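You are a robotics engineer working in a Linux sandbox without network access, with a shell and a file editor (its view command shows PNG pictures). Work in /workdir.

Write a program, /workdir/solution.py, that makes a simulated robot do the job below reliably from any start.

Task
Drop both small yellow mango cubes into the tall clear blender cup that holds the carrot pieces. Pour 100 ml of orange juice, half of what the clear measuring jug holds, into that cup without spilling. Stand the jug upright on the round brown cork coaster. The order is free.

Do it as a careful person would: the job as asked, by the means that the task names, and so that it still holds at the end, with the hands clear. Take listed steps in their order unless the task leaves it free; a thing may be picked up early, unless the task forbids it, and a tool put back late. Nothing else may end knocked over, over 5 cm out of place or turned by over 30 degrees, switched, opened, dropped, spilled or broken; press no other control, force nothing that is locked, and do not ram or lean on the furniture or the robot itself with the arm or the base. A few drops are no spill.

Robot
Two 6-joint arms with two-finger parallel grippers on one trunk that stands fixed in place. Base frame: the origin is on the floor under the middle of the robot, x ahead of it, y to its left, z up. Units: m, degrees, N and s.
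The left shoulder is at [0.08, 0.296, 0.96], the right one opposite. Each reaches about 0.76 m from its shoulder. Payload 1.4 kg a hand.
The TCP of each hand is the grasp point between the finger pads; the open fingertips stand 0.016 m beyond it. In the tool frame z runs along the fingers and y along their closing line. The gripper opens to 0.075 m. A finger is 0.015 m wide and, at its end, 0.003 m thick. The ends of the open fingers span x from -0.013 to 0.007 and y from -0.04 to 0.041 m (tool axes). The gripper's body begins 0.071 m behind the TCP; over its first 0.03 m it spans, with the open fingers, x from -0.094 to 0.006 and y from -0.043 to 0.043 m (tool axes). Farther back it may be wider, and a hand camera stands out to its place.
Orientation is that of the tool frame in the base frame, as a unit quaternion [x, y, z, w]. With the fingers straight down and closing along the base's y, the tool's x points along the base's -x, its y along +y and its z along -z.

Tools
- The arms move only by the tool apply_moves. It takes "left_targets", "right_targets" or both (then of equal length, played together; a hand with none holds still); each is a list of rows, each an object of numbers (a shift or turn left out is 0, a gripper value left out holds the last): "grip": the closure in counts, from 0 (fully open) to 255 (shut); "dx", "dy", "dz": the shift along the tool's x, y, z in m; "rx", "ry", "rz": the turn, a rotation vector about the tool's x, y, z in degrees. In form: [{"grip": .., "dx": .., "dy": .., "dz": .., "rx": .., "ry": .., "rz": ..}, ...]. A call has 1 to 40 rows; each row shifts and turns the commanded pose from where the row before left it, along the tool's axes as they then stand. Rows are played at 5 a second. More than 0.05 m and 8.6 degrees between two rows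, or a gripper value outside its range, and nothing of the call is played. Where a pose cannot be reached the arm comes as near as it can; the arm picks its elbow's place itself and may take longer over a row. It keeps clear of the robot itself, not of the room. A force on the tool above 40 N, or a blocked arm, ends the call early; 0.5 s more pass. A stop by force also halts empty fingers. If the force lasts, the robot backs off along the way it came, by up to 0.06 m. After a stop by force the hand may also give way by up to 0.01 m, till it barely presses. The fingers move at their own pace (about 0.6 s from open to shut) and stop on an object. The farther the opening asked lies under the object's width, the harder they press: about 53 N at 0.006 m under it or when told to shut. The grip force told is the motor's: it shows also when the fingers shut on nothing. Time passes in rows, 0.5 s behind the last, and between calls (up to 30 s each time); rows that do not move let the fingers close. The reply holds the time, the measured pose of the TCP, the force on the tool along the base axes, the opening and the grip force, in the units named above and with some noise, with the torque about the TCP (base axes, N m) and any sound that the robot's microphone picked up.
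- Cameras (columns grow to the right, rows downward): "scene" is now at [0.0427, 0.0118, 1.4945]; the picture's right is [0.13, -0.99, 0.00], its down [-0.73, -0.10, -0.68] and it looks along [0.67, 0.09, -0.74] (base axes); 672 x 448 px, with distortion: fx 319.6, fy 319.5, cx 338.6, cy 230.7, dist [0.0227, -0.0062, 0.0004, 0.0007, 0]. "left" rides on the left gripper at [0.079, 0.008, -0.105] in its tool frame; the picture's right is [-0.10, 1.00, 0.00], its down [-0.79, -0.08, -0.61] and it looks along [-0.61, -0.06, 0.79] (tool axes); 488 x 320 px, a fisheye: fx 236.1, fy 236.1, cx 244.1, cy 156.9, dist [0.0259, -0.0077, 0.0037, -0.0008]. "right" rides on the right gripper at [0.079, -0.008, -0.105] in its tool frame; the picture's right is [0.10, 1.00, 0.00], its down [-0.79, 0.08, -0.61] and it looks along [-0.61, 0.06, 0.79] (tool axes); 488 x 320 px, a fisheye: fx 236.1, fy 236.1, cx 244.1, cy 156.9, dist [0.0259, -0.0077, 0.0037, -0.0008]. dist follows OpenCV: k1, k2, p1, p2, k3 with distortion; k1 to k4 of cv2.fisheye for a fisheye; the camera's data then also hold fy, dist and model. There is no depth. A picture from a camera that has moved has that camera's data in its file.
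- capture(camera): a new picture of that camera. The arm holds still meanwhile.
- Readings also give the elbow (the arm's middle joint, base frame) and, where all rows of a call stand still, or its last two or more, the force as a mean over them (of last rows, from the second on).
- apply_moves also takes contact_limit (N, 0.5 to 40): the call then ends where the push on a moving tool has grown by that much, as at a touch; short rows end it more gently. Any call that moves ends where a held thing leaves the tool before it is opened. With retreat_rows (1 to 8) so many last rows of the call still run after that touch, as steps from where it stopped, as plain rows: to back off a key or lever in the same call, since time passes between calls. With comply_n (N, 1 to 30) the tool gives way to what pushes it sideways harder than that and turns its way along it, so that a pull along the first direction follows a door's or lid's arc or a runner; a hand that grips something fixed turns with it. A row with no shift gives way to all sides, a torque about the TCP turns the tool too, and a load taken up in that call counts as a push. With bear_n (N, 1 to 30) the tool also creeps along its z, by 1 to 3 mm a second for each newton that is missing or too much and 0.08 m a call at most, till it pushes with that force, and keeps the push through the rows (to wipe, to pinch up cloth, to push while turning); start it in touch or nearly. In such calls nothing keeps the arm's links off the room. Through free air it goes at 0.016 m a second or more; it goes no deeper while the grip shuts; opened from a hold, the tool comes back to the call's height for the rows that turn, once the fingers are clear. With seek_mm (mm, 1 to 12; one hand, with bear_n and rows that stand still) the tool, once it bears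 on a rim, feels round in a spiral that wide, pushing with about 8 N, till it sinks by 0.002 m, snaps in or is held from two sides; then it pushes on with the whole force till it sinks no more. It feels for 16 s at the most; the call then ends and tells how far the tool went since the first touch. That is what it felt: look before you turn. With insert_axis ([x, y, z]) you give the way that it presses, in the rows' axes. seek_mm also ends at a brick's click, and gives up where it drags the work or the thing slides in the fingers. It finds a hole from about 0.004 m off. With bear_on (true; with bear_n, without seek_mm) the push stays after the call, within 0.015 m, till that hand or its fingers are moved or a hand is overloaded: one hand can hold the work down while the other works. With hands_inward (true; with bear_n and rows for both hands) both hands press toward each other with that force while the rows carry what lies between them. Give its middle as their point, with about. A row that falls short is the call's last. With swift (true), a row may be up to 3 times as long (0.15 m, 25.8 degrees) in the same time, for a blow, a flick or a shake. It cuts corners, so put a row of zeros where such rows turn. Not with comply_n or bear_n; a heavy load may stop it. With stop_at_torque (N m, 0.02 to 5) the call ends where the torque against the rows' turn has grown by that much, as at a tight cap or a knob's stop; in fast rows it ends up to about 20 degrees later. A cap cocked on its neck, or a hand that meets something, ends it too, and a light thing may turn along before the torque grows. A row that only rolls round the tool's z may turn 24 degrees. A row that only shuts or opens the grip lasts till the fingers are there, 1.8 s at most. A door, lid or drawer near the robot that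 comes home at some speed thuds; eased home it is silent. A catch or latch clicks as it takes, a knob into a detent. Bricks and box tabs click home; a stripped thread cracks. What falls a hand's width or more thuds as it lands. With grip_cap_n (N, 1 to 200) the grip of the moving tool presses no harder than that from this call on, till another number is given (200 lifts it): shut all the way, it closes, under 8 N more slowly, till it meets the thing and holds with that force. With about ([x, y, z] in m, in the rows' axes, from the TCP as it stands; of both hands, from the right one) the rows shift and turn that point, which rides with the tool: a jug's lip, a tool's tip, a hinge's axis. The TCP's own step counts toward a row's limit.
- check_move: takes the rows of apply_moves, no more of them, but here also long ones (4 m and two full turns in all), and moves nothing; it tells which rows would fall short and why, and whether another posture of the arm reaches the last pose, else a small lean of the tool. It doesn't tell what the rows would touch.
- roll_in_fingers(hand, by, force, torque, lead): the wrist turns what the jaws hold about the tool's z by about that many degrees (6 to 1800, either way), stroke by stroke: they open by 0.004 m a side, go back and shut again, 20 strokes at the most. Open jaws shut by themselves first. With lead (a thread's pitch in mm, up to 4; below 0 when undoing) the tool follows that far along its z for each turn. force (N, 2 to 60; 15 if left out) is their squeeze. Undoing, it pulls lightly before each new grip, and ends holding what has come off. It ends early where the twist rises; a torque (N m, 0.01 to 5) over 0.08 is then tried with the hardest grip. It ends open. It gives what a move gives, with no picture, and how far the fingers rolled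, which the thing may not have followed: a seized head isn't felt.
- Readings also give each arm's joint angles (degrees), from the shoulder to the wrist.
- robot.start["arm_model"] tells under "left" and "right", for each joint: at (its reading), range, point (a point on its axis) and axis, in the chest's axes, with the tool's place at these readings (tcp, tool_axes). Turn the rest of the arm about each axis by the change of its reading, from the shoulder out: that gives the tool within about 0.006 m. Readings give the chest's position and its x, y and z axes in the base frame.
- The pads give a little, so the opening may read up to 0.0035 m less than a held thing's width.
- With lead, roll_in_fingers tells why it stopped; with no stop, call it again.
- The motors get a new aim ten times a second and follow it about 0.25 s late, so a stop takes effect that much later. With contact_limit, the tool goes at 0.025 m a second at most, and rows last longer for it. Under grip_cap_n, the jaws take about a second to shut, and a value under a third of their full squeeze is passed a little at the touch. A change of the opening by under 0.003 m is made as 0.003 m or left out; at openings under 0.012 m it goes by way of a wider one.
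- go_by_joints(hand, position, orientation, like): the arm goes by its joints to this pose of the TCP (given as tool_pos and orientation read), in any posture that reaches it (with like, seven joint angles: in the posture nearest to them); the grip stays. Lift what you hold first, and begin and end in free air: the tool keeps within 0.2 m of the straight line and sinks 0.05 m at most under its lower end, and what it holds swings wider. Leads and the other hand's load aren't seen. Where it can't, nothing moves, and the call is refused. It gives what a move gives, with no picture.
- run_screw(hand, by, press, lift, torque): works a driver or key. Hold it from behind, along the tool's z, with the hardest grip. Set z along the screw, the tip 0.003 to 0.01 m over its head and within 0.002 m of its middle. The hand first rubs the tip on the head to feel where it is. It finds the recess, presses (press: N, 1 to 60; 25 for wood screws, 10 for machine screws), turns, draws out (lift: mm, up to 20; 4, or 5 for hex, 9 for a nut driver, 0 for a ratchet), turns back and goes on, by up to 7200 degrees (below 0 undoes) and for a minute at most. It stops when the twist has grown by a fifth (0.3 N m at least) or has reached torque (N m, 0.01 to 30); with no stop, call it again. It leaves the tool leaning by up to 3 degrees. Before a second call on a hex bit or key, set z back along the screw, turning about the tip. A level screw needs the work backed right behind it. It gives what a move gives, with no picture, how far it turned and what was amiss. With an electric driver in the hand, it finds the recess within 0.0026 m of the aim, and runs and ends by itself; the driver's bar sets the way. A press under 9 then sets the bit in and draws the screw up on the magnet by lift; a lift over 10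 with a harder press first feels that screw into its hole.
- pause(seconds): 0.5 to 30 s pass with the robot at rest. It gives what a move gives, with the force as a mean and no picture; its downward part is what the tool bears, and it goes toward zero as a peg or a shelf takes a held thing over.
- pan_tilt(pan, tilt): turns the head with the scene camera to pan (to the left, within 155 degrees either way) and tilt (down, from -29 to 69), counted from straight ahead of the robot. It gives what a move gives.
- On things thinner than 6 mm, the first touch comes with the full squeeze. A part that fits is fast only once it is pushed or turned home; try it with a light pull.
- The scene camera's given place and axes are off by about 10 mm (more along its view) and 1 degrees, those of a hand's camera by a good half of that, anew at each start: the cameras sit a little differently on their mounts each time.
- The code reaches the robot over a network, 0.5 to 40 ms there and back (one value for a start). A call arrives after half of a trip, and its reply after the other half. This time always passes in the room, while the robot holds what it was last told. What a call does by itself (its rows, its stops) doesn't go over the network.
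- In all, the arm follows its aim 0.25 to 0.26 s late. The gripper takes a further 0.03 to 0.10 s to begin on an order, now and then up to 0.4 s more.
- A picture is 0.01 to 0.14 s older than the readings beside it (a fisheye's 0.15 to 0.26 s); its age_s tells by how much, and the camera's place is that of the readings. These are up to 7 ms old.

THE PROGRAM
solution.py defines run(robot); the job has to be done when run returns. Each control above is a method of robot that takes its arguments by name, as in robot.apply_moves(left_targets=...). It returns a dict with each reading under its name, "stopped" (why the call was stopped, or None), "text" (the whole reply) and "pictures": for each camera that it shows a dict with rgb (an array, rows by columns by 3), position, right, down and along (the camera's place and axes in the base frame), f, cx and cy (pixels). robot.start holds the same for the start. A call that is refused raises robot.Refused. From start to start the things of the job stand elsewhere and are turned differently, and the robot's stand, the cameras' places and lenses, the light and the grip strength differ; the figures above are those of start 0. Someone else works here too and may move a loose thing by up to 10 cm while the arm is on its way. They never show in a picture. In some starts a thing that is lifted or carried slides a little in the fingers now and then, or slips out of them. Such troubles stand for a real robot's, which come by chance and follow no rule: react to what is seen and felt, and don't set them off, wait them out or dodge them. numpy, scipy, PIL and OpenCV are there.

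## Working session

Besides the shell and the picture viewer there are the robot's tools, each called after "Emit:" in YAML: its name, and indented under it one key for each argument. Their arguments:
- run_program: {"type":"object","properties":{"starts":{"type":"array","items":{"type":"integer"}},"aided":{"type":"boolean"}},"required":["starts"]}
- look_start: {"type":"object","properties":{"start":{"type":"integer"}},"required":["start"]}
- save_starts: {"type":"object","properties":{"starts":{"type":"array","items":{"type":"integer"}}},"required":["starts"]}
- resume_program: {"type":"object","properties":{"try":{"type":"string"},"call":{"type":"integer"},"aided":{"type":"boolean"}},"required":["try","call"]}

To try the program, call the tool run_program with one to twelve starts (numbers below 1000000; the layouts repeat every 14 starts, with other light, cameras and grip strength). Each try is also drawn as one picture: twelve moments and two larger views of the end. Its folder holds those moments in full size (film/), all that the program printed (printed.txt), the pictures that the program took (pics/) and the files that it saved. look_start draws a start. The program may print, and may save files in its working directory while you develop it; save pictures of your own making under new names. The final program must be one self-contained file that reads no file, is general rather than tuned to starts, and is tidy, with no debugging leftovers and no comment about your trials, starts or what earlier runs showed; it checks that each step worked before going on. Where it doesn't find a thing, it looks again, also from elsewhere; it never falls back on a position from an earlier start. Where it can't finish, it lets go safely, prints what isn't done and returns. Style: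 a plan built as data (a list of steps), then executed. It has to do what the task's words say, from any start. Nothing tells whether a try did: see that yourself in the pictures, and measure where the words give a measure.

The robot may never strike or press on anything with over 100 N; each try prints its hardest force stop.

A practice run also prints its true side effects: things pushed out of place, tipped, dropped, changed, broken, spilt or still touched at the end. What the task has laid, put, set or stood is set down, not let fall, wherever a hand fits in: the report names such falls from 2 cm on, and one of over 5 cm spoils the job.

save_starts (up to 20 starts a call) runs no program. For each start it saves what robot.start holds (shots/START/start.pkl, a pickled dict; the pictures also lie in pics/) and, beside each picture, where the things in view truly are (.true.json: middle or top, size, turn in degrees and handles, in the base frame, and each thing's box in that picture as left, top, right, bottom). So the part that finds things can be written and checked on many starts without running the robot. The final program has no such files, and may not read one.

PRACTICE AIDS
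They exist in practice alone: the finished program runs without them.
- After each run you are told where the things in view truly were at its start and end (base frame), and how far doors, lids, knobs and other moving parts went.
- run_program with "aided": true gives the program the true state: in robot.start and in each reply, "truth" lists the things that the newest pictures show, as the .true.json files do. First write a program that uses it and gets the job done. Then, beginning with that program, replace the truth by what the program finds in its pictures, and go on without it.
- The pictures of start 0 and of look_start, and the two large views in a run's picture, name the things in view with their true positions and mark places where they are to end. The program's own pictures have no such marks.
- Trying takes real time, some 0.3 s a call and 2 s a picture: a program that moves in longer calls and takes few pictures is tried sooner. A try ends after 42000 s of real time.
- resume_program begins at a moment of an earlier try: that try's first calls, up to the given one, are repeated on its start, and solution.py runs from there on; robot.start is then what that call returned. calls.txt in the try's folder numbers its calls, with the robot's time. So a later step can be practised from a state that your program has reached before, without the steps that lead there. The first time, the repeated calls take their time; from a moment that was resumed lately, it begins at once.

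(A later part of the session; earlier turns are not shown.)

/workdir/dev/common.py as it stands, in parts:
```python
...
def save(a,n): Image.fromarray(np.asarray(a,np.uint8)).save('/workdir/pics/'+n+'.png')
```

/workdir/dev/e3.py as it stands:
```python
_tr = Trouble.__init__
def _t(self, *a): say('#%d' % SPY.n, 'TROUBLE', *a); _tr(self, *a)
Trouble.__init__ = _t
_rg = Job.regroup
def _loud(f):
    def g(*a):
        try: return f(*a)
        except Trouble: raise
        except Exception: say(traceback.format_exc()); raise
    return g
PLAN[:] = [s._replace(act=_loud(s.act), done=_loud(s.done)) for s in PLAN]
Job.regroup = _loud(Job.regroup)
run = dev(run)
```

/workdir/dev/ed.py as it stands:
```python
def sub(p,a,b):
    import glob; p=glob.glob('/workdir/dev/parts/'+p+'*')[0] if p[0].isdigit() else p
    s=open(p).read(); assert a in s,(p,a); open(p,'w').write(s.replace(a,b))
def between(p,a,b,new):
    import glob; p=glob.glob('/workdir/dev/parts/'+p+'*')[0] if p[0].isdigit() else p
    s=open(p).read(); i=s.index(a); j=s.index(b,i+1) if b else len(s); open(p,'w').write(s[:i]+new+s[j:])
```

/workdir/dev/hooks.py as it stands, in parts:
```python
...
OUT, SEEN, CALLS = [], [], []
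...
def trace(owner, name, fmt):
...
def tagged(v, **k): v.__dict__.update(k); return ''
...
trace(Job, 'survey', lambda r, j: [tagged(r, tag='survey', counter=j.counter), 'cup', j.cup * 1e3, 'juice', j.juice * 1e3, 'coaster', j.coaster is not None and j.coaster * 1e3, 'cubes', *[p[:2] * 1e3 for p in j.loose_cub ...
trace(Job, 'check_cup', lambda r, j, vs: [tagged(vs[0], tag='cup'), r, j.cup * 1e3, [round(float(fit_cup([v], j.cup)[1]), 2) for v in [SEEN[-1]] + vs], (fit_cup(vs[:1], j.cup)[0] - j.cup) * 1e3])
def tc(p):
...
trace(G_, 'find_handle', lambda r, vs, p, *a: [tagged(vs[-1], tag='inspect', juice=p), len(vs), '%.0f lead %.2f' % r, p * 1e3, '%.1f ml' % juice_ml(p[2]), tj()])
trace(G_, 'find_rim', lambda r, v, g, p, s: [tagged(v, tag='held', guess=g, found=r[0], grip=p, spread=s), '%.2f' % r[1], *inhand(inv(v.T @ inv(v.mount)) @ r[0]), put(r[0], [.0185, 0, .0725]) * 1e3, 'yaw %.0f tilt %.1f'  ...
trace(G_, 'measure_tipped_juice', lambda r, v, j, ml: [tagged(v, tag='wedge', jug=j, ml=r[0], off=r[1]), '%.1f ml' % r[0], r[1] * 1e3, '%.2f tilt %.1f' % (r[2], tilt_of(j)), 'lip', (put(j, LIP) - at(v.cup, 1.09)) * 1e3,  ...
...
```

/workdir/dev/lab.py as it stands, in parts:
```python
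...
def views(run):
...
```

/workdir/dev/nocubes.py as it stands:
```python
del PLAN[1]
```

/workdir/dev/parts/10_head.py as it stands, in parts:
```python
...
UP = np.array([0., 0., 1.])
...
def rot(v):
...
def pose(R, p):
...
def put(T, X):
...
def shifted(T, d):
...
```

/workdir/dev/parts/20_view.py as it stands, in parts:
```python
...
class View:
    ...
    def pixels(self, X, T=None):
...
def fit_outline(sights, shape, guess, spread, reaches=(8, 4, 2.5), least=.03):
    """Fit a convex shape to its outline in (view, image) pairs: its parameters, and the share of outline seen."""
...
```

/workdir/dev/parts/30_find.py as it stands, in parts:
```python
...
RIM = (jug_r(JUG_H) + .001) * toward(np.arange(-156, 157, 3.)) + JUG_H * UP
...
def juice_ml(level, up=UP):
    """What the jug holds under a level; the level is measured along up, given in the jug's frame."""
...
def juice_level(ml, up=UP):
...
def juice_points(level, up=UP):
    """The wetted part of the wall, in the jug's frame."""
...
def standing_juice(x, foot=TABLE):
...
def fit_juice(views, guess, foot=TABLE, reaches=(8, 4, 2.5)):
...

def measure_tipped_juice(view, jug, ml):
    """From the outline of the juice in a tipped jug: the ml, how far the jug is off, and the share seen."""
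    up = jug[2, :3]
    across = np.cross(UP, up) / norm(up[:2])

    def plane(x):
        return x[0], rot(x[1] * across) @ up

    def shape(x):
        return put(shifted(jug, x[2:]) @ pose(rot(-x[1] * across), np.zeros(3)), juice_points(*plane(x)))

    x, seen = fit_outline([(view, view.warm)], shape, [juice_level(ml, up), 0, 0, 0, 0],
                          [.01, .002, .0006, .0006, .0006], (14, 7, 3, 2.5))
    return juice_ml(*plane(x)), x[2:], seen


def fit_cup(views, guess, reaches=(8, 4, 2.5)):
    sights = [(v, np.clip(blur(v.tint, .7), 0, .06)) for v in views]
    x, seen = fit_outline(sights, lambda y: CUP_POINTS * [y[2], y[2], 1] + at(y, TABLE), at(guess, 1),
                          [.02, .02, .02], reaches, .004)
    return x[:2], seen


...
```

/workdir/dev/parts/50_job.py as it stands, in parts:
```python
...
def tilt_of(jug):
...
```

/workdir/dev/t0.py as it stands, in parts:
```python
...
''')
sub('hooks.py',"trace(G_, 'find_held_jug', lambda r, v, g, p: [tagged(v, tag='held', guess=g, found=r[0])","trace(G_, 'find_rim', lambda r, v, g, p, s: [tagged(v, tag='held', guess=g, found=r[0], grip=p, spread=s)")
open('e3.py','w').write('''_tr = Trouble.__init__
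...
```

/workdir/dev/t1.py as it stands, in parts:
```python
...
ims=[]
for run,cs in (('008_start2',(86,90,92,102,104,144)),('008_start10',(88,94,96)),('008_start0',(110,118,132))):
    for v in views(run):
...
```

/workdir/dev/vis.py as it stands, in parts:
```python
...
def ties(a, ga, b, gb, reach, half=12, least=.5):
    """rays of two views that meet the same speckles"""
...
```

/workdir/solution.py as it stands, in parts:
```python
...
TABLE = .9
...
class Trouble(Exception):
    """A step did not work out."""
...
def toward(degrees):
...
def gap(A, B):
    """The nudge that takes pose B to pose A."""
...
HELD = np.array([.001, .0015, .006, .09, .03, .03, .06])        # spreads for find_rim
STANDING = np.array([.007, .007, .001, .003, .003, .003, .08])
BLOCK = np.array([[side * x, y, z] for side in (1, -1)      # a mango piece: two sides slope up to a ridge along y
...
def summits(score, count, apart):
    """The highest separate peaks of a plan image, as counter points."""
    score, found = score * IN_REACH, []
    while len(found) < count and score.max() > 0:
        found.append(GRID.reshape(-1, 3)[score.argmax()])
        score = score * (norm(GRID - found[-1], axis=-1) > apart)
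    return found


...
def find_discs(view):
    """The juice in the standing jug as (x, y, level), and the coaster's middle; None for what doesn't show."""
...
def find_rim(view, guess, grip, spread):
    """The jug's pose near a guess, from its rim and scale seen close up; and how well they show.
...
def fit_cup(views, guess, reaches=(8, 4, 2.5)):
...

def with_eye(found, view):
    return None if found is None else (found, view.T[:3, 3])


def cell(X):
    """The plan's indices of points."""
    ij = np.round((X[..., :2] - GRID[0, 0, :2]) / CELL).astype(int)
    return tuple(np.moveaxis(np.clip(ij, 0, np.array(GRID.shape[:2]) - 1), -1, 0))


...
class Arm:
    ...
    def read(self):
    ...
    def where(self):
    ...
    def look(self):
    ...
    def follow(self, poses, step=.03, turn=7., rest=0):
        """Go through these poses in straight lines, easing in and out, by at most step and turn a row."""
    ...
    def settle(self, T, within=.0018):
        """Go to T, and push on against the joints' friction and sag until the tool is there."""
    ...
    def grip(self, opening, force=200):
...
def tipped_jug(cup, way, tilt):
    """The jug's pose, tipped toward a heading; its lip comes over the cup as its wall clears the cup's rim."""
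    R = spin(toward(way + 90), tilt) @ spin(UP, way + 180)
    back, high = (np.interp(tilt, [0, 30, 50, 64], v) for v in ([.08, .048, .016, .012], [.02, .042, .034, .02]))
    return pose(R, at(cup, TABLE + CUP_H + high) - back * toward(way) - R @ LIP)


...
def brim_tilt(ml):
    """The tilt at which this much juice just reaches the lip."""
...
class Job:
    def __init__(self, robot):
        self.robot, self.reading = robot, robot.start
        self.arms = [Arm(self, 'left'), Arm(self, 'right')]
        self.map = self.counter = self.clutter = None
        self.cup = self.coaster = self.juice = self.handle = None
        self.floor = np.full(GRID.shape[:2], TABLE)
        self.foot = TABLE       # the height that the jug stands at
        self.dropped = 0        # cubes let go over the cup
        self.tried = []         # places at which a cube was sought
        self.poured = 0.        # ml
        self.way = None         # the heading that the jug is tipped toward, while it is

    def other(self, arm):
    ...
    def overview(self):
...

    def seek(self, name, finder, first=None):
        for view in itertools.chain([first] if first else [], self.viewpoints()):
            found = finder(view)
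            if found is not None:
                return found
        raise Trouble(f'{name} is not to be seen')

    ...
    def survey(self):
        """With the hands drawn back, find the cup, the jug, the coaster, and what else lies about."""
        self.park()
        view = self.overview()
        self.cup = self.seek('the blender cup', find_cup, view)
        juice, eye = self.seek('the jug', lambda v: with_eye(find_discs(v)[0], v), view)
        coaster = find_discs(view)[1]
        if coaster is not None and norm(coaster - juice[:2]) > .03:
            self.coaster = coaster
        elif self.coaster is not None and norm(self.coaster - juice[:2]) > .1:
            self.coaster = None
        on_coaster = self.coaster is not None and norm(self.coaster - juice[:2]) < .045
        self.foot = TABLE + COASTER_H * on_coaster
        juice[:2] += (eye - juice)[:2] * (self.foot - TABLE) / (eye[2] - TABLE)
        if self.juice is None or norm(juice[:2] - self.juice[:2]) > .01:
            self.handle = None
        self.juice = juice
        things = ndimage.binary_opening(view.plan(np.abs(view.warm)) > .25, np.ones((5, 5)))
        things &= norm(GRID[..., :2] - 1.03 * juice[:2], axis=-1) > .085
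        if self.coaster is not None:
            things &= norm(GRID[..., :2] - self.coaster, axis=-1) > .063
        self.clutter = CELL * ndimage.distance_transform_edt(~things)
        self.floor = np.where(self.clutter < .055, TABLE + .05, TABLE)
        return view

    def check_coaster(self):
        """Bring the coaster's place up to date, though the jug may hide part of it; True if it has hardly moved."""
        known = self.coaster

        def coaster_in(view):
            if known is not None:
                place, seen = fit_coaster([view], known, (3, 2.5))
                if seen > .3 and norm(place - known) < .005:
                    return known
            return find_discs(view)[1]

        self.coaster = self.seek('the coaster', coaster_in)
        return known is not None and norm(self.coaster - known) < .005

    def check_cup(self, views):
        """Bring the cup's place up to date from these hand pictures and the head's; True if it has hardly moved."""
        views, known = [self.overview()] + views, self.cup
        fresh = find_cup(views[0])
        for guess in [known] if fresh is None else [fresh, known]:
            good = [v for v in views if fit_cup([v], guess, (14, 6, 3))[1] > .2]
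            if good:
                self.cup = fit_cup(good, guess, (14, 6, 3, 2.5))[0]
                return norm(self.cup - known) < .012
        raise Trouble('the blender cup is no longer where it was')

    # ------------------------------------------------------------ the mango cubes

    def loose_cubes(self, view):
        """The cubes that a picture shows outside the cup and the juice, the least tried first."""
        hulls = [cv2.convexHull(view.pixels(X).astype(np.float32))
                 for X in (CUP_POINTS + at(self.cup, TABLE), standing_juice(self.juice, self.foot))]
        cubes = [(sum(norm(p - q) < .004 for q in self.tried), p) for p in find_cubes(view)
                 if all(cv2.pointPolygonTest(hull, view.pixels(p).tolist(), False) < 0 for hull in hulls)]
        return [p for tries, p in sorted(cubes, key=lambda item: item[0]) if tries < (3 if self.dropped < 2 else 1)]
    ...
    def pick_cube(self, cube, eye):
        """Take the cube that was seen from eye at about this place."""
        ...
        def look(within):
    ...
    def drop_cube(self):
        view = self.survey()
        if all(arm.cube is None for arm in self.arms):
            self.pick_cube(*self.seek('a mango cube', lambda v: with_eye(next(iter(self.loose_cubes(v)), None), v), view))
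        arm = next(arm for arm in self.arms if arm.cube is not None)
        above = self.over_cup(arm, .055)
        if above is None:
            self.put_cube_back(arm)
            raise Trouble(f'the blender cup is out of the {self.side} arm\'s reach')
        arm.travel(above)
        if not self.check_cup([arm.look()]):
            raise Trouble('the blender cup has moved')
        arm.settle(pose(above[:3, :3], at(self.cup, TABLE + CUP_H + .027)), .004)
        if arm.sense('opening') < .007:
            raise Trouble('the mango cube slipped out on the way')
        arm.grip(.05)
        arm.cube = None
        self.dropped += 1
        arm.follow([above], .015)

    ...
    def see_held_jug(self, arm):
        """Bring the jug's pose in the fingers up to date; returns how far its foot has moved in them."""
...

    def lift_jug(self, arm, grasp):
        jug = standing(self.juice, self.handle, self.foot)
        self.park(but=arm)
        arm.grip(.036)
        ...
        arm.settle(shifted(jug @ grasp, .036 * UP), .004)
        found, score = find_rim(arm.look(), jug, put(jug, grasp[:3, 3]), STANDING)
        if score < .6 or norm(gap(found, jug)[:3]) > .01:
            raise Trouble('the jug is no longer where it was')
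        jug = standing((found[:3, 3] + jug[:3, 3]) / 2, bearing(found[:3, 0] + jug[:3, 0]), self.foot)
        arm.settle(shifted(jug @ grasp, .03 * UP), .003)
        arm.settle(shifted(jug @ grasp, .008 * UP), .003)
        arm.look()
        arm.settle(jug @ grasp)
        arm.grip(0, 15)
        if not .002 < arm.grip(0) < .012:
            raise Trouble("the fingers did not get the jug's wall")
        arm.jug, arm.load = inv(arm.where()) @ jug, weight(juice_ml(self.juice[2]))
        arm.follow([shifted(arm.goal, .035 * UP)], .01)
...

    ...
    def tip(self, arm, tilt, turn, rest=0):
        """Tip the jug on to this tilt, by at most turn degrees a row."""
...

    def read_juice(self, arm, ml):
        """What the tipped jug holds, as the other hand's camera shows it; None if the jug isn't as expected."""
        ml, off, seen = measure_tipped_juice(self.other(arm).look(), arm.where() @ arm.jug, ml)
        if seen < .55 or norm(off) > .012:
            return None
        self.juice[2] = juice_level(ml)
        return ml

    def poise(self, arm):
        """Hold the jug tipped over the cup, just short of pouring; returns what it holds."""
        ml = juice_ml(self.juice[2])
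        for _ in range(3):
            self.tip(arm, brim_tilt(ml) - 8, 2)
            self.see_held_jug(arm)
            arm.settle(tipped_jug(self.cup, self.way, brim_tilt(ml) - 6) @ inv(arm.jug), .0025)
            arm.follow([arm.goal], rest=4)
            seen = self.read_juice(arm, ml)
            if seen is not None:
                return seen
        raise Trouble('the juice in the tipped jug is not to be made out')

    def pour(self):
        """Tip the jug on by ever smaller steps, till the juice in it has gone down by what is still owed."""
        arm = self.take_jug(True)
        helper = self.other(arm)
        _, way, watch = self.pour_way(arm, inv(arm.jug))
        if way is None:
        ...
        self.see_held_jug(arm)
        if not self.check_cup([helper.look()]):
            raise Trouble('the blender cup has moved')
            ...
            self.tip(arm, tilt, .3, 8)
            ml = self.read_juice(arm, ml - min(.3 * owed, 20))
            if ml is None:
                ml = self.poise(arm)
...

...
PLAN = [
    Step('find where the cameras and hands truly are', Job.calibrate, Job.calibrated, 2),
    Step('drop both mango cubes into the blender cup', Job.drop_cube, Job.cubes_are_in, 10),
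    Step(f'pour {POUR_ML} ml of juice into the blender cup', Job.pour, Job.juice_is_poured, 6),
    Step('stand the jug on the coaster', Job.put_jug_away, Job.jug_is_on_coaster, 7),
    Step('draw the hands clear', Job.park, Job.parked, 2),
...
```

```bash
cd /workdir/dev; cat > t2.py <<'E'
from lab import *
ims=[]
for run,cs in (('008_start2',(23,59)),('008_start10',(23,57)),('008_start0',(23,58))):
    vs=views(run)
    for v in vs:
        if v.tag=='inspect': juice=v.juice
        if v.tag=='held' and v.call in cs:
            im=np.ascontiguousarray(np.clip(v.rgb,0,255).astype(np.uint8))
            for J,col in ((v.guess,(0,255,0)),(v.found,(255,0,0))):
                for p in v.pixels(put(J,RIM[::3])): cv2.circle(im,tuple(np.round(p).astype(int).tolist()),1,col,-1)
            x,seen=fit_juice([v],juice,reaches=(14,7,3,2.5))
            print(run,v.call,bool(v.ties),(x-juice)*1e3,seen)
            h=cv2.convexHull(v.pixels(standing_juice(juice)).astype(np.float32))
            for p in h[::2,0]: cv2.circle(im,tuple(np.round(p).astype(int).tolist()),1,(0,255,0),-1)
            ims.append(np.ascontiguousarray(im[::-1,::-1]))
save(np.concatenate([np.concatenate(ims[i:i+3],1) for i in range(0,6,3)]),'z')
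E
python3 t2.py
```

```text
008_start2 23 True [0. 0. 0.] 0.0
008_start2 59 True [0. 0. 0.] 0.0
008_start10 23 True [0. 0. 0.] 0.0
008_start10 57 True [0. 0. 0.] 0.0
008_start0 23 True [0. 0. 0.] 0.0
008_start0 58 True [0. 0. 0.] 0.0
```

View /workdir/pics/z.png

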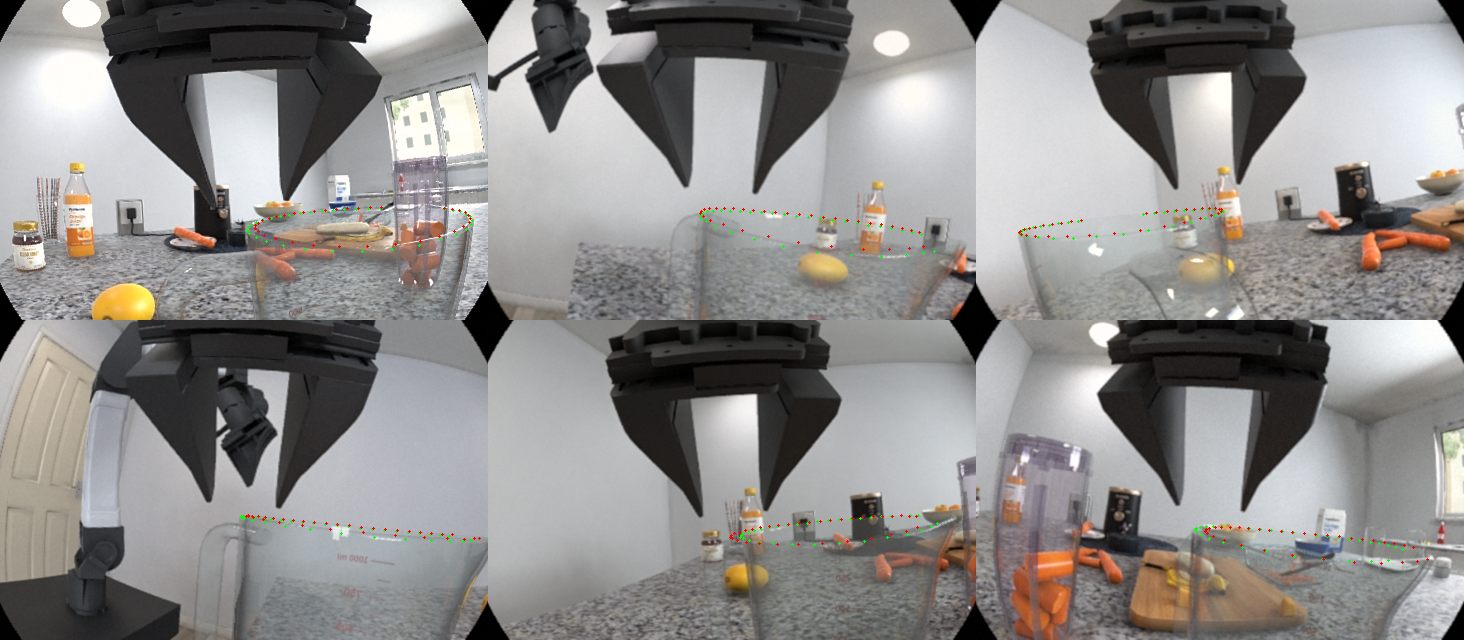

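```bash
cd /workdir/dev; cat > p1.py <<'E'
from ed import *
between('30','def measure_tipped_juice','def fit_cup','''def measure_tipped_juice(view, jug, ml):
    """From the outline of the juice in a tipped jug: the ml, the jug's shift across the view, and the share seen."""
    up = jug[2, :3]
    across = np.cross(UP, up) / norm(up[:2])
    sideways = np.linalg.svd([put(jug, [-.04, 0, .05]) - view.T[:3, 3]])[2][1:]

    def plane(x):
        return x[0], rot(x[1] * across) @ up

    def shape(x):
        return put(shifted(jug, x[2:] @ sideways) @ pose(rot(-x[1] * across), np.zeros(3)), juice_points(*plane(x)))

    x, seen = fit_outline([(view, view.warm)], shape, [juice_level(ml, up), 0, 0, 0],
                          [.01, .002, .003, .003], (14, 7, 3, 2.5))
    return juice_ml(*plane(x)), x[2:] @ sideways, seen


''')
E
python3 p1.py; cat > t3.py <<'E'
from lab import *
for run in sys.argv[1:]:
    print(run)
    for v in views(run):
        if v.tag=='wedge':
            r=[measure_tipped_juice(v,v.jug,v.ml+d) for d in (0,25)]
            t=[o for o in v.truth or [] if 'jug' in o['name']]
            print(v.call,'%.1f'%v.ml,'->',*['%.1f'%x[0] for x in r],r[0][1]*1e3,'%.2f'%r[0][2],'tilt %.1f'%tilt_of(v.jug),t and t[0]['tilt'],'dist %.0f'%(1e3*norm(put(v.jug,[-.04,0,.05])-v.T[:3,3])), v.T[:3,3]*1e3, len(v.ties[0]) if v.ties else None)
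E
python3 t3.py 008_start2 008_start10 008_start0
```

```text
008_start2
86 193.2 -> 192.3 192.3 [-0.1 -0.6 -0.1] 0.84 tilt 55.3 54 dist 329 [ 156.6  183.8 1087.4] 329
88 185.7 -> 190.3 190.4 [-0.3 -1.2  0.1] 0.82 tilt 64.5 63 dist 327 [ 156.5  183.6 1087.1] 329
90 172.1 -> 173.1 170.3 [-0.4 -1.4  0.4] 0.79 tilt 67.0 66 dist 327 [ 156.4  183.7 1087. ] 328
92 104.5 -> 134.2 132.9 [-0.4 -0.4  3.4] 0.61 tilt 70.1 69 dist 326 [ 156.4  183.7 1086.9] 328
100 139.6 -> 140.2 139.8 [ 0.2  0.8 -0.8] 0.94 tilt 59.1 58 dist 329 [ 156.3  183.7 1086.8] 329
102 139.3 -> 142.0 142.1 [ 0.6  2.  -0.8] 0.74 tilt 67.6 67 dist 327 [ 156.3  183.6 1086.7] 327
104 94.3 -> 134.4 135.0 [ 0.7  2.7 -0.1] 0.76 tilt 69.6 69 dist 327 [ 156.3  183.6 1086.6] 328
111 140.4 -> 140.8 139.8 [0.2 0.9 0.1] 0.79 tilt 62.3 62 dist 328 [ 156.2  183.6 1086.5] 328
113 135.5 -> 135.8 135.7 [0.3 1.2 0.8] 0.81 tilt 68.1 68 dist 327 [ 156.3  183.8 1086.5] 329
115 99.1 -> 123.5 124.0 [0.2 1.  1.2] 0.75 tilt 70.0 69 dist 327 [ 156.3  183.7 1086.4] 329
123 127.5 -> 127.2 128.6 [ 0.   0.1 -1.6] 0.82 tilt 62.6 61 dist 329 [ 156.2  183.6 1086.4] 325
125 129.4 -> 131.3 130.7 [0.2 1.  0.7] 0.85 tilt 68.6 67 dist 328 [ 156.2  183.6 1086.4] 326
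127 85.8 -> 119.3 122.1 [ 0.2  0.4 -0.7] 0.80 tilt 70.4 68 dist 329 [ 156.2  183.5 1086.3] 327
134 127.7 -> 129.2 129.5 [0.4 1.6 0.6] 0.86 tilt 63.0 63 dist 329 [ 156.2  183.5 1086.3] 328
136 122.1 -> 121.8 122.4 [0.4 1.8 1.5] 0.74 tilt 68.7 68 dist 330 [ 156.2  183.5 1086.2] 327
138 120.8 -> 121.2 121.5 [0.3 1.5 1.8] 0.84 tilt 69.9 69 dist 330 [ 156.2  183.4 1086.2] 325
140 109.4 -> 111.5 109.3 [0.3 1.4 1.7] 0.80 tilt 71.4 71 dist 327 [ 156.2  183.5 1086.3] 325
142 101.2 -> 101.9 101.8 [0.2 1.3 2. ] 0.80 tilt 72.0 72 dist 328 [ 156.2  183.5 1086.2] 327
144 96.1 -> 96.7 96.6 [0.2 1.3 1.8] 0.79 tilt 72.6 72 dist 327 [ 156.2  183.3 1086.2] 325
150 96.9 -> 96.6 96.5 [-0.2 -0.7 -0.1] 0.85 tilt 65.8 65 dist 328 [ 156.2  183.4 1086.2] 324
008_start10
88 191.6 -> 186.1 186.0 [0.2 0.7 1.2] 0.91 tilt 55.9 56 dist 386 [ 108.2  198.  1088.9] 310
90 179.4 -> 178.9 178.9 [-0.  -0.   2.1] 0.88 tilt 64.4 65 dist 385 [ 108.1  197.7 1088.7] 314
92 145.7 -> 145.6 145.5 [-0.1 -0.2  2.3] 0.91 tilt 67.6 68 dist 383 [ 108.3  197.8 1088.8] 315
94 120.6 -> 122.1 119.9 [-0.2 -0.1  3.9] 0.97 tilt 69.5 70 dist 382 [ 108.2  197.6 1088.6] 316
96 78.3 -> 98.5 98.5 [-0.3 -0.2  3.2] 0.96 tilt 71.3 71 dist 380 [ 108.   197.3 1088.6] 314
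101 102.4 -> 102.5 102.5 [0.3 1.4 2.1] 0.85 tilt 63.5 64 dist 385 [ 108.   197.3 1088.6] 312
103 98.3 -> 99.0 98.7 [0.4 2.3 3.9] 0.94 tilt 69.4 70 dist 382 [ 107.9  197.2 1088.4] 307
105 98.3 -> 98.8 98.5 [0.4 2.3 4.5] 0.97 tilt 69.8 70 dist 382 [ 107.9  197.1 1088.4] 312
107 96.6 -> 96.9 97.0 [0.4 2.3 4. ] 0.96 tilt 70.1 70 dist 382 [ 107.9  197.1 1088.5] 313
109 98.9 -> 99.1 99.1 [0.4 2.2 3.9] 0.96 tilt 70.1 70 dist 382 [ 107.9  197.1 1088.3] 307
111 94.0 -> 94.7 93.3 [0.4 2.3 3.9] 0.94 tilt 70.8 71 dist 381 [ 108.   197.2 1088.5] 312
116 99.2 -> 99.3 99.3 [ 0.2  0.6 -1.4] 0.85 tilt 65.8 66 dist 385 [ 108.   197.1 1088.4] 309
008_start0
110 189.6 -> 185.1 186.3 [-2.  -7.3 -0.1] 0.93 tilt 56.8 55 dist 389 [ 127.   208.5 1089.5] 327
112 184.0 -> 180.7 180.6 [-2.  -7.5 -0.6] 0.88 tilt 64.1 62 dist 389 [ 126.9  208.3 1089.4] 328
114 183.4 -> 184.5 184.5 [-1.9 -7.   0. ] 0.86 tilt 67.1 65 dist 388 [ 127.   208.2 1089.3] 329
116 149.3 -> 147.4 147.2 [-2.  -7.4 -0.9] 0.88 tilt 70.1 68 dist 388 [ 127.   208.2 1089.2] 329
118 109.3 -> 106.9 107.2 [-2.  -7.2  1.3] 0.72 tilt 72.9 71 dist 388 [ 127.   208.1 1089.1] 329
120 96.7 -> 99.0 95.8 [-2.  -7.3  1.1] 0.85 tilt 73.6 71 dist 387 [ 126.9  208.  1089.1] 330
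122 95.4 -> 94.3 94.2 [-2.  -7.4  0. ] 0.93 tilt 74.0 72 dist 387 [ 127.   208.1 1089.1] 331
124 90.2 -> 88.4 89.0 [-2.1 -7.7  0.1] 0.89 tilt 74.2 72 dist 387 [ 127.  208. 1089.] 327
132 88.7 -> 87.2 87.2 [-2.3 -8.7 -0.4] 0.86 tilt 66.2 64 dist 390 [ 126.9  207.8 1088.8] 330
```

```bash
cd /workdir/dev; cat > p2.py <<'E'
from ed import *
sub('30',"STANDING = np.array([.007, .007, .001, .003, .003, .003, .08])","STANDING = np.array([.004, .002, .001, .003, .003, .003, .04])")
sub('50',"[.02, .042, .034, .02]","[.02, .044, .038, .025]")
between('50',"        found, score = find_rim(arm.look(), jug","        arm.jug, arm.load = inv","""        found, score = find_rim(arm.look(), jug, put(jug, grasp[:3, 3]), STANDING)
        if not self.jug_is_unmoved([self.overview(), self.other(arm).look()], score > .7 and norm(gap(found, jug)[:3]) < .008):
            raise Trouble('the jug is no longer where it was')
        arm.settle(shifted(jug @ grasp, .03 * UP), .003)
        arm.settle(shifted(jug @ grasp, .008 * UP), .003)
        arm.look()
        arm.settle(jug @ grasp)
        if not .002 < arm.grip(0, 40) < .012:
            raise Trouble("the fingers did not get the jug's wall")
""")
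sub('50',"    def lift_jug(self, arm, grasp):","""    def jug_is_unmoved(self, views, if_hidden):
        for view in views:
            juice, seen = fit_juice([view], self.juice, self.foot, (4, 2.5))
            if seen > .3 and norm(juice - self.juice) < .007:
                return True
        return if_hidden and all(find_discs(view)[0] is None for view in views)

    def lift_jug(self, arm, grasp):""")
sub('50',"""        self.cup = self.seek('the blender cup', find_cup, view)
        juice, eye = self.seek('the jug', lambda v: with_eye(find_discs(v)[0], v), view)
""","""        if not self.cup_is_unmoved([view]):
            self.cup, self.cup_view = self.seek('the blender cup', find_cup, view)
        juice, juice_view = self.seek('the jug', lambda v: find_discs(v)[0], view)
""")
sub('50',"juice[:2] += (eye - juice)[:2] * (self.foot - TABLE) / (eye[2] - TABLE)","eye = juice_view.T[:3, 3]\n        juice[:2] += (eye - juice)[:2] * (self.foot - TABLE) / (eye[2] - TABLE)")
sub('50',"""    def seek(self, name, finder, first=None):
""","""    def seek(self, name, finder, first=None):
        \"\"\"What the finder finds, and in which view.\"\"\"
""")
sub('50',"""                return found
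""","""                return found, view
""")
sub('50',"self.coaster = self.seek('the coaster', coaster_in)","self.coaster = self.seek('the coaster', coaster_in)[0]")
between('50',"    def check_cup(self, views):","    # ------------------------------------------------------------ the mango",'''    def cup_is_unmoved(self, views):
        """Whether any of these pictures shows the cup where it was; its place is refined by those that do."""
        if self.cup is None:
            return False
        fits = [fit_cup([view], self.cup, (8, 4, 2.5) if view.fisheye else (3, 2.5)) for view in views]
        good = [view for view, (place, seen) in zip(views, fits) if seen > .25 and norm(place - self.cup) < .012]
        if good:
            self.cup = fit_cup([self.cup_view] + good, self.cup)[0]
        return bool(good)

''')
sub('50',"self.check_cup([arm.look()])","self.cup_is_unmoved([arm.look(), self.overview()])")
sub('50',"self.check_cup([helper.look()])","self.cup_is_unmoved([helper.look()])")
sub('50',"self.cup = self.coaster = self.juice = self.handle = None","self.cup = self.cup_view = self.coaster = self.juice = self.handle = None")
sub('50',"self.pick_cube(*self.seek('a mango cube', lambda v: with_eye(next(iter(self.loose_cubes(v)), None), v), view))","cube, view = self.seek('a mango cube', lambda v: next(iter(self.loose_cubes(v)), None), view)\n            self.pick_cube(cube, view.T[:3, 3])")
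between('30','def with_eye','def cell','')
between('50',"    def read_juice","    def pour(self)",'''    def read_juice(self, arm, ml):
        """What the tipped jug holds and how far it is off its place, as the other hand's camera shows it."""
        ml, off, seen = measure_tipped_juice(self.other(arm).look(), arm.where() @ arm.jug, ml)
        if seen < .5 or norm(off) > .015:
            return None, None
        self.juice[2] = juice_level(ml)
        return ml, off

    def poise(self, arm):
        """Hold the jug tipped over the cup, just short of pouring; returns what it holds."""
        for _ in range(3):
            ml = juice_ml(self.juice[2])
            self.tip(arm, brim_tilt(ml) - 9, 2, 2)
            self.see_held_jug(arm)
            ml, off = self.read_juice(arm, ml)
            if ml is not None:
                arm.bias[6:9] += off
                arm.settle(tipped_jug(self.cup, self.way, brim_tilt(ml) - 6) @ inv(arm.jug), .0025)
                arm.follow([arm.goal], rest=4)
                ml, off = self.read_juice(arm, ml)
            if ml is not None:
                return ml
        raise Trouble('the juice in the tipped jug is not to be made out')

''')
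sub('50',"""            ml = self.read_juice(arm, ml - min(.3 * owed, 20))
            if ml is None:""","""            ml, off = self.read_juice(arm, ml - min(.3 * owed, 20))
            if ml is None or norm(off) > .008:""")
sub('hooks.py',"""trace(Job, 'check_cup', lambda r, j, vs: [tagged(vs[0], tag='cup'), r, j.cup * 1e3, [round(float(fit_cup([v], j.cup)[1]), 2) for v in [SEEN[-1]] + vs], (fit_cup(vs[:1], j.cup)[0] - j.cup) * 1e3])""",
"""trace(Job, 'cup_is_unmoved', lambda r, j, vs: None if j.cup is None or r and not vs[0].fisheye else [tagged(vs[0], tag='cup'), r, j.cup * 1e3] + ['%s %.2f' % ((p - j.cup) * 1e3, s) for p, s in [fit_cup([v], j.cup) for v in vs]])
trace(Job, 'jug_is_unmoved', lambda r, j, vs, h: [r, h] + ['%s %.2f' % ((p - j.juice) * 1e3, s) for p, s in [fit_juice([v], j.juice, j.foot, (4, 2.5)) for v in vs]])""")
E
python3 p2.py; cat > beside.py <<'E'
_tj = tipped_jug
def tipped_jug(cup, way, tilt):
    return shifted(_tj(cup, way, tilt), -np.interp(tilt, [0, 30, 50], [.01, .03, .065]) * toward(way))
del PLAN[2:]
E
cat parts/*.py hooks.py e3.py nocubes.py beside.py > ../solution.py; python3 -c "exec(open('../solution.py').read())"
```

```text
(no output)
```

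Emit:
run_program:
  starts: [1,4,6,9]
  aided: true

```text
start 1: the program ran to its end; ended at 128 s after 73 calls; force stops 0; side effects: spilled 91 ml or g; jug is still touched; something was spilt; picture: runs/009_start1/film.png
truly, at the start (base frame, m): mango piece middle [0.606, -0.175, 0.933], turned 140.0 degrees; blender cup middle [0.53, -0.051, 0.995], turned -90.0 degrees; mango piece middle [0.655, -0.339, 0.932], turned 11.0 degrees; measuring jug middle [0.523, 0.139, 0.972], turned -130.0 degrees; coaster middle [0.412, -0.193, 0.903], turned 45.0 degrees; top island utensil unit drawer middle [0.552, 0.28, 0.78], slid to 0.0 (shut 0.0, open 0.475); carrot piece middle [0.521, -0.046, 0.938], turned -39.0 degrees; carrot piece middle [0.523, -0.057, 0.961], turned -5.0 degrees; carrot piece middle [0.548, -0.04, 0.964], turned 22.0 degrees; carrot piece middle [0.523, -0.064, 0.985], turned 64.0 degrees; carrot piece middle [0.522, -0.051, 0.915], turned 5.0 degrees; carrot piece middle [0.544, -0.047, 0.914], turned 5.0 degrees; carrot piece middle [0.542, -0.066, 0.941], turned 12.0 degrees; mango middle [0.729, 0.302, 0.926], turned -21.0 degrees
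truly, at the end (base frame, m): mango piece middle [0.606, -0.175, 0.933], turned 140.0 degrees; blender cup middle [0.53, -0.051, 0.995], turned -90.0 degrees; mango piece middle [0.655, -0.339, 0.932], turned 11.0 degrees; measuring jug middle [0.413, -0.188, 1.041], turned -136.0 degrees; coaster middle [0.412, -0.193, 0.903], turned 45.0 degrees; banana peel middle [0.732, -0.216, 0.936], turned -90.0 degrees; foot end of the peeled banana middle [0.738, -0.258, 0.942], turned 104.0 degrees; lower middle banana chunk middle [0.774, -0.25, 0.94], turned 104.0 degrees
truly, parts that move: top island utensil unit drawer slides from 0 (shut) to 475 (open) mm: 0 at the start, 0 to 0 on the way, 0 at the end
Cubes dropped: 0. Juice poured, as seen in the jug: 96 ml.

start 4: the program ran to its end; ended at 248 s after 150 calls; force stops 0; side effects: spilled 98 ml or g; jug is still touched; something was spilt; jug does not stay where it was left; picture: runs/009_start4/film.png
truly, at the start (base frame, m): mango piece middle [0.615, -0.049, 0.933], turned -33.0 degrees; blender cup middle [0.53, 0.099, 0.995], turned -90.0 degrees; mango piece middle [0.685, -0.208, 0.932], turned -95.0 degrees; measuring jug middle [0.587, 0.267, 0.972], turned 89.0 degrees; coaster middle [0.453, -0.196, 0.903], turned -85.0 degrees; carrot piece middle [0.521, 0.104, 0.938], turned -39.0 degrees; carrot piece middle [0.523, 0.086, 0.985], turned 64.0 degrees; carrot piece middle [0.523, 0.093, 0.961], turned -5.0 degrees; carrot piece middle [0.548, 0.11, 0.964], turned 22.0 degrees; carrot piece middle [0.522, 0.099, 0.915], turned 5.0 degrees; carrot piece middle [0.544, 0.103, 0.914], turned 5.0 degrees; carrot piece middle [0.542, 0.084, 0.941], turned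 12.0 degrees; top island utensil unit drawer middle [0.552, 0.43, 0.78], slid to 0.0 (shut 0.0, open 0.475)
truly, at the end (base frame, m): mango piece middle [0.615, -0.049, 0.933], turned -33.0 degrees; blender cup middle [0.53, 0.099, 0.995], turned -90.0 degrees; mango piece middle [0.685, -0.208, 0.932], turned -95.0 degrees; measuring jug middle [0.385, 0.193, 0.992], turned 137.0 degrees; coaster middle [0.453, -0.196, 0.903], turned -85.0 degrees; top island utensil unit drawer middle [0.552, 0.43, 0.78], slid to 0.0 (shut 0.0, open 0.475)
truly, parts that move: top island utensil unit drawer slides from 0 (shut) to 475 (open) mm: 0 at the start, 0 to 0 on the way, 0 at the end
Trying to pour 100 ml of juice into the blender cup: the jug cannot be tipped over the cup from this hold.
Cubes dropped: 0. Juice poured, as seen in the jug: 95 ml.

start 6: the program ran to its end; ended at 190 s after 112 calls; force stops 0; side effects: spilled 130 ml or g; jug is still touched; something was spilt; picture: runs/009_start6/film.png
truly, at the start (base frame, m): mango piece middle [0.612, -0.049, 0.933], turned 147.0 degrees; blender cup middle [0.53, 0.099, 0.995], turned -90.0 degrees; mango piece middle [0.684, -0.195, 0.932], turned 35.0 degrees; measuring jug middle [0.542, 0.299, 0.972], turned 62.0 degrees; coaster middle [0.416, 0.085, 0.903], turned -9.0 degrees; carrot piece middle [0.521, 0.104, 0.938], turned -39.0 degrees; carrot piece middle [0.523, 0.086, 0.985], turned 64.0 degrees; carrot piece middle [0.523, 0.093, 0.961], turned -5.0 degrees; carrot piece middle [0.548, 0.11, 0.964], turned 22.0 degrees; carrot piece middle [0.522, 0.099, 0.915], turned 5.0 degrees; carrot piece middle [0.544, 0.103, 0.914], turned 5.0 degrees; carrot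 piece middle [0.542, 0.084, 0.941], turned 12.0 degrees; top island utensil unit drawer middle [0.552, 0.43, 0.78], slid to 0.0 (shut 0.0, open 0.475)
truly, at the end (base frame, m): mango piece middle [0.612, -0.049, 0.933], turned 147.0 degrees; blender cup middle [0.53, 0.099, 0.995], turned -90.0 degrees; mango piece middle [0.684, -0.195, 0.932], turned 35.0 degrees; measuring jug middle [0.535, -0.083, 1.049], turned -95.0 degrees; coaster middle [0.416, 0.085, 0.903], turned -9.0 degrees; carrot piece middle [0.523, 0.086, 0.984], turned 64.0 degrees; carrot piece middle [0.523, 0.093, 0.961], turned -6.0 degrees; carrot piece middle [0.548, 0.109, 0.964], turned 23.0 degrees; carrot piece middle [0.521, 0.104, 0.938], turned -38.0 degrees; banana peel middle [0.732, -0.066, 0.936], turned -90.0 degrees; foot end of the peeled banana middle [0.738, -0.108, 0.942], turned 104.0 degrees; chopping board middle [0.78, -0.113, 0.911], turned -90.0 degrees; carrot middle [0.823, 0.085, 0.912], turned -160.0 degrees
truly, parts that move: top island utensil unit drawer slides from 0 (shut) to 475 (open) mm: 0 at the start, 0 to 0 on the way, 0 at the end; second island utensil unit drawer slides from 0 (shut) to 475 (open) mm: 0 at the start, 0 to 0 on the way, 0 at the end
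Cubes dropped: 0. Juice poured, as seen in the jug: 98 ml.

start 9: the program ran to its end; ended at 185 s after 110 calls; force stops 0; side effects: spilled 87 ml or g; jug is still touched; something was spilt; picture: runs/009_start9/film.png
truly, at the start (base frame, m): mango piece middle [0.623, -0.106, 0.933], turned -149.0 degrees; blender cup middle [0.53, -0.001, 0.995], turned -90.0 degrees; mango piece middle [0.63, -0.307, 0.932], turned 130.0 degrees; measuring jug middle [0.554, 0.173, 0.972], turned 39.0 degrees; coaster middle [0.407, -0.174, 0.903], turned -161.0 degrees; top island utensil unit drawer middle [0.552, 0.33, 0.78], slid to 0.0 (shut 0.0, open 0.475); carrot piece middle [0.521, 0.004, 0.938], turned -39.0 degrees; carrot piece middle [0.548, 0.01, 0.964], turned 22.0 degrees; carrot piece middle [0.523, -0.007, 0.961], turned -5.0 degrees; carrot piece middle [0.523, -0.014, 0.985], turned 64.0 degrees; carrot piece middle [0.522, -0.001, 0.915], turned 5.0 degrees; carrot piece middle [0.544, 0.003, 0.914], turned 5.0 degrees; carrot piece middle [0.542, -0.016, 0.941], turned 12.0 degrees; mango middle [0.729, 0.352, 0.926], turned -21.0 degrees
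truly, at the end (base frame, m): mango piece middle [0.623, -0.106, 0.933], turned -148.0 degrees; blender cup middle [0.53, -0.001, 0.995], turned -90.0 degrees; mango piece middle [0.63, -0.307, 0.932], turned 130.0 degrees; measuring jug middle [0.481, -0.171, 1.037], turned -110.0 degrees; coaster middle [0.407, -0.174, 0.903], turned -161.0 degrees; carrot piece middle [0.523, -0.014, 0.984], turned 64.0 degrees; carrot piece middle [0.521, 0.004, 0.938], turned -38.0 degrees; banana peel middle [0.732, -0.166, 0.936], turned -90.0 degrees; foot end of the peeled banana middle [0.738, -0.208, 0.942], turned 104.0 degrees; chopping board middle [0.78, -0.213, 0.911], turned -90.0 degrees; carrot middle [0.823, -0.015, 0.912], turned -160.0 degrees
truly, parts that move: top island utensil unit drawer slides from 0 (shut) to 475 (open) mm: 0 at the start, 0 to 0 on the way, 0 at the end
Cubes dropped: 0. Juice poured, as seen in the jug: 98 ml.
```

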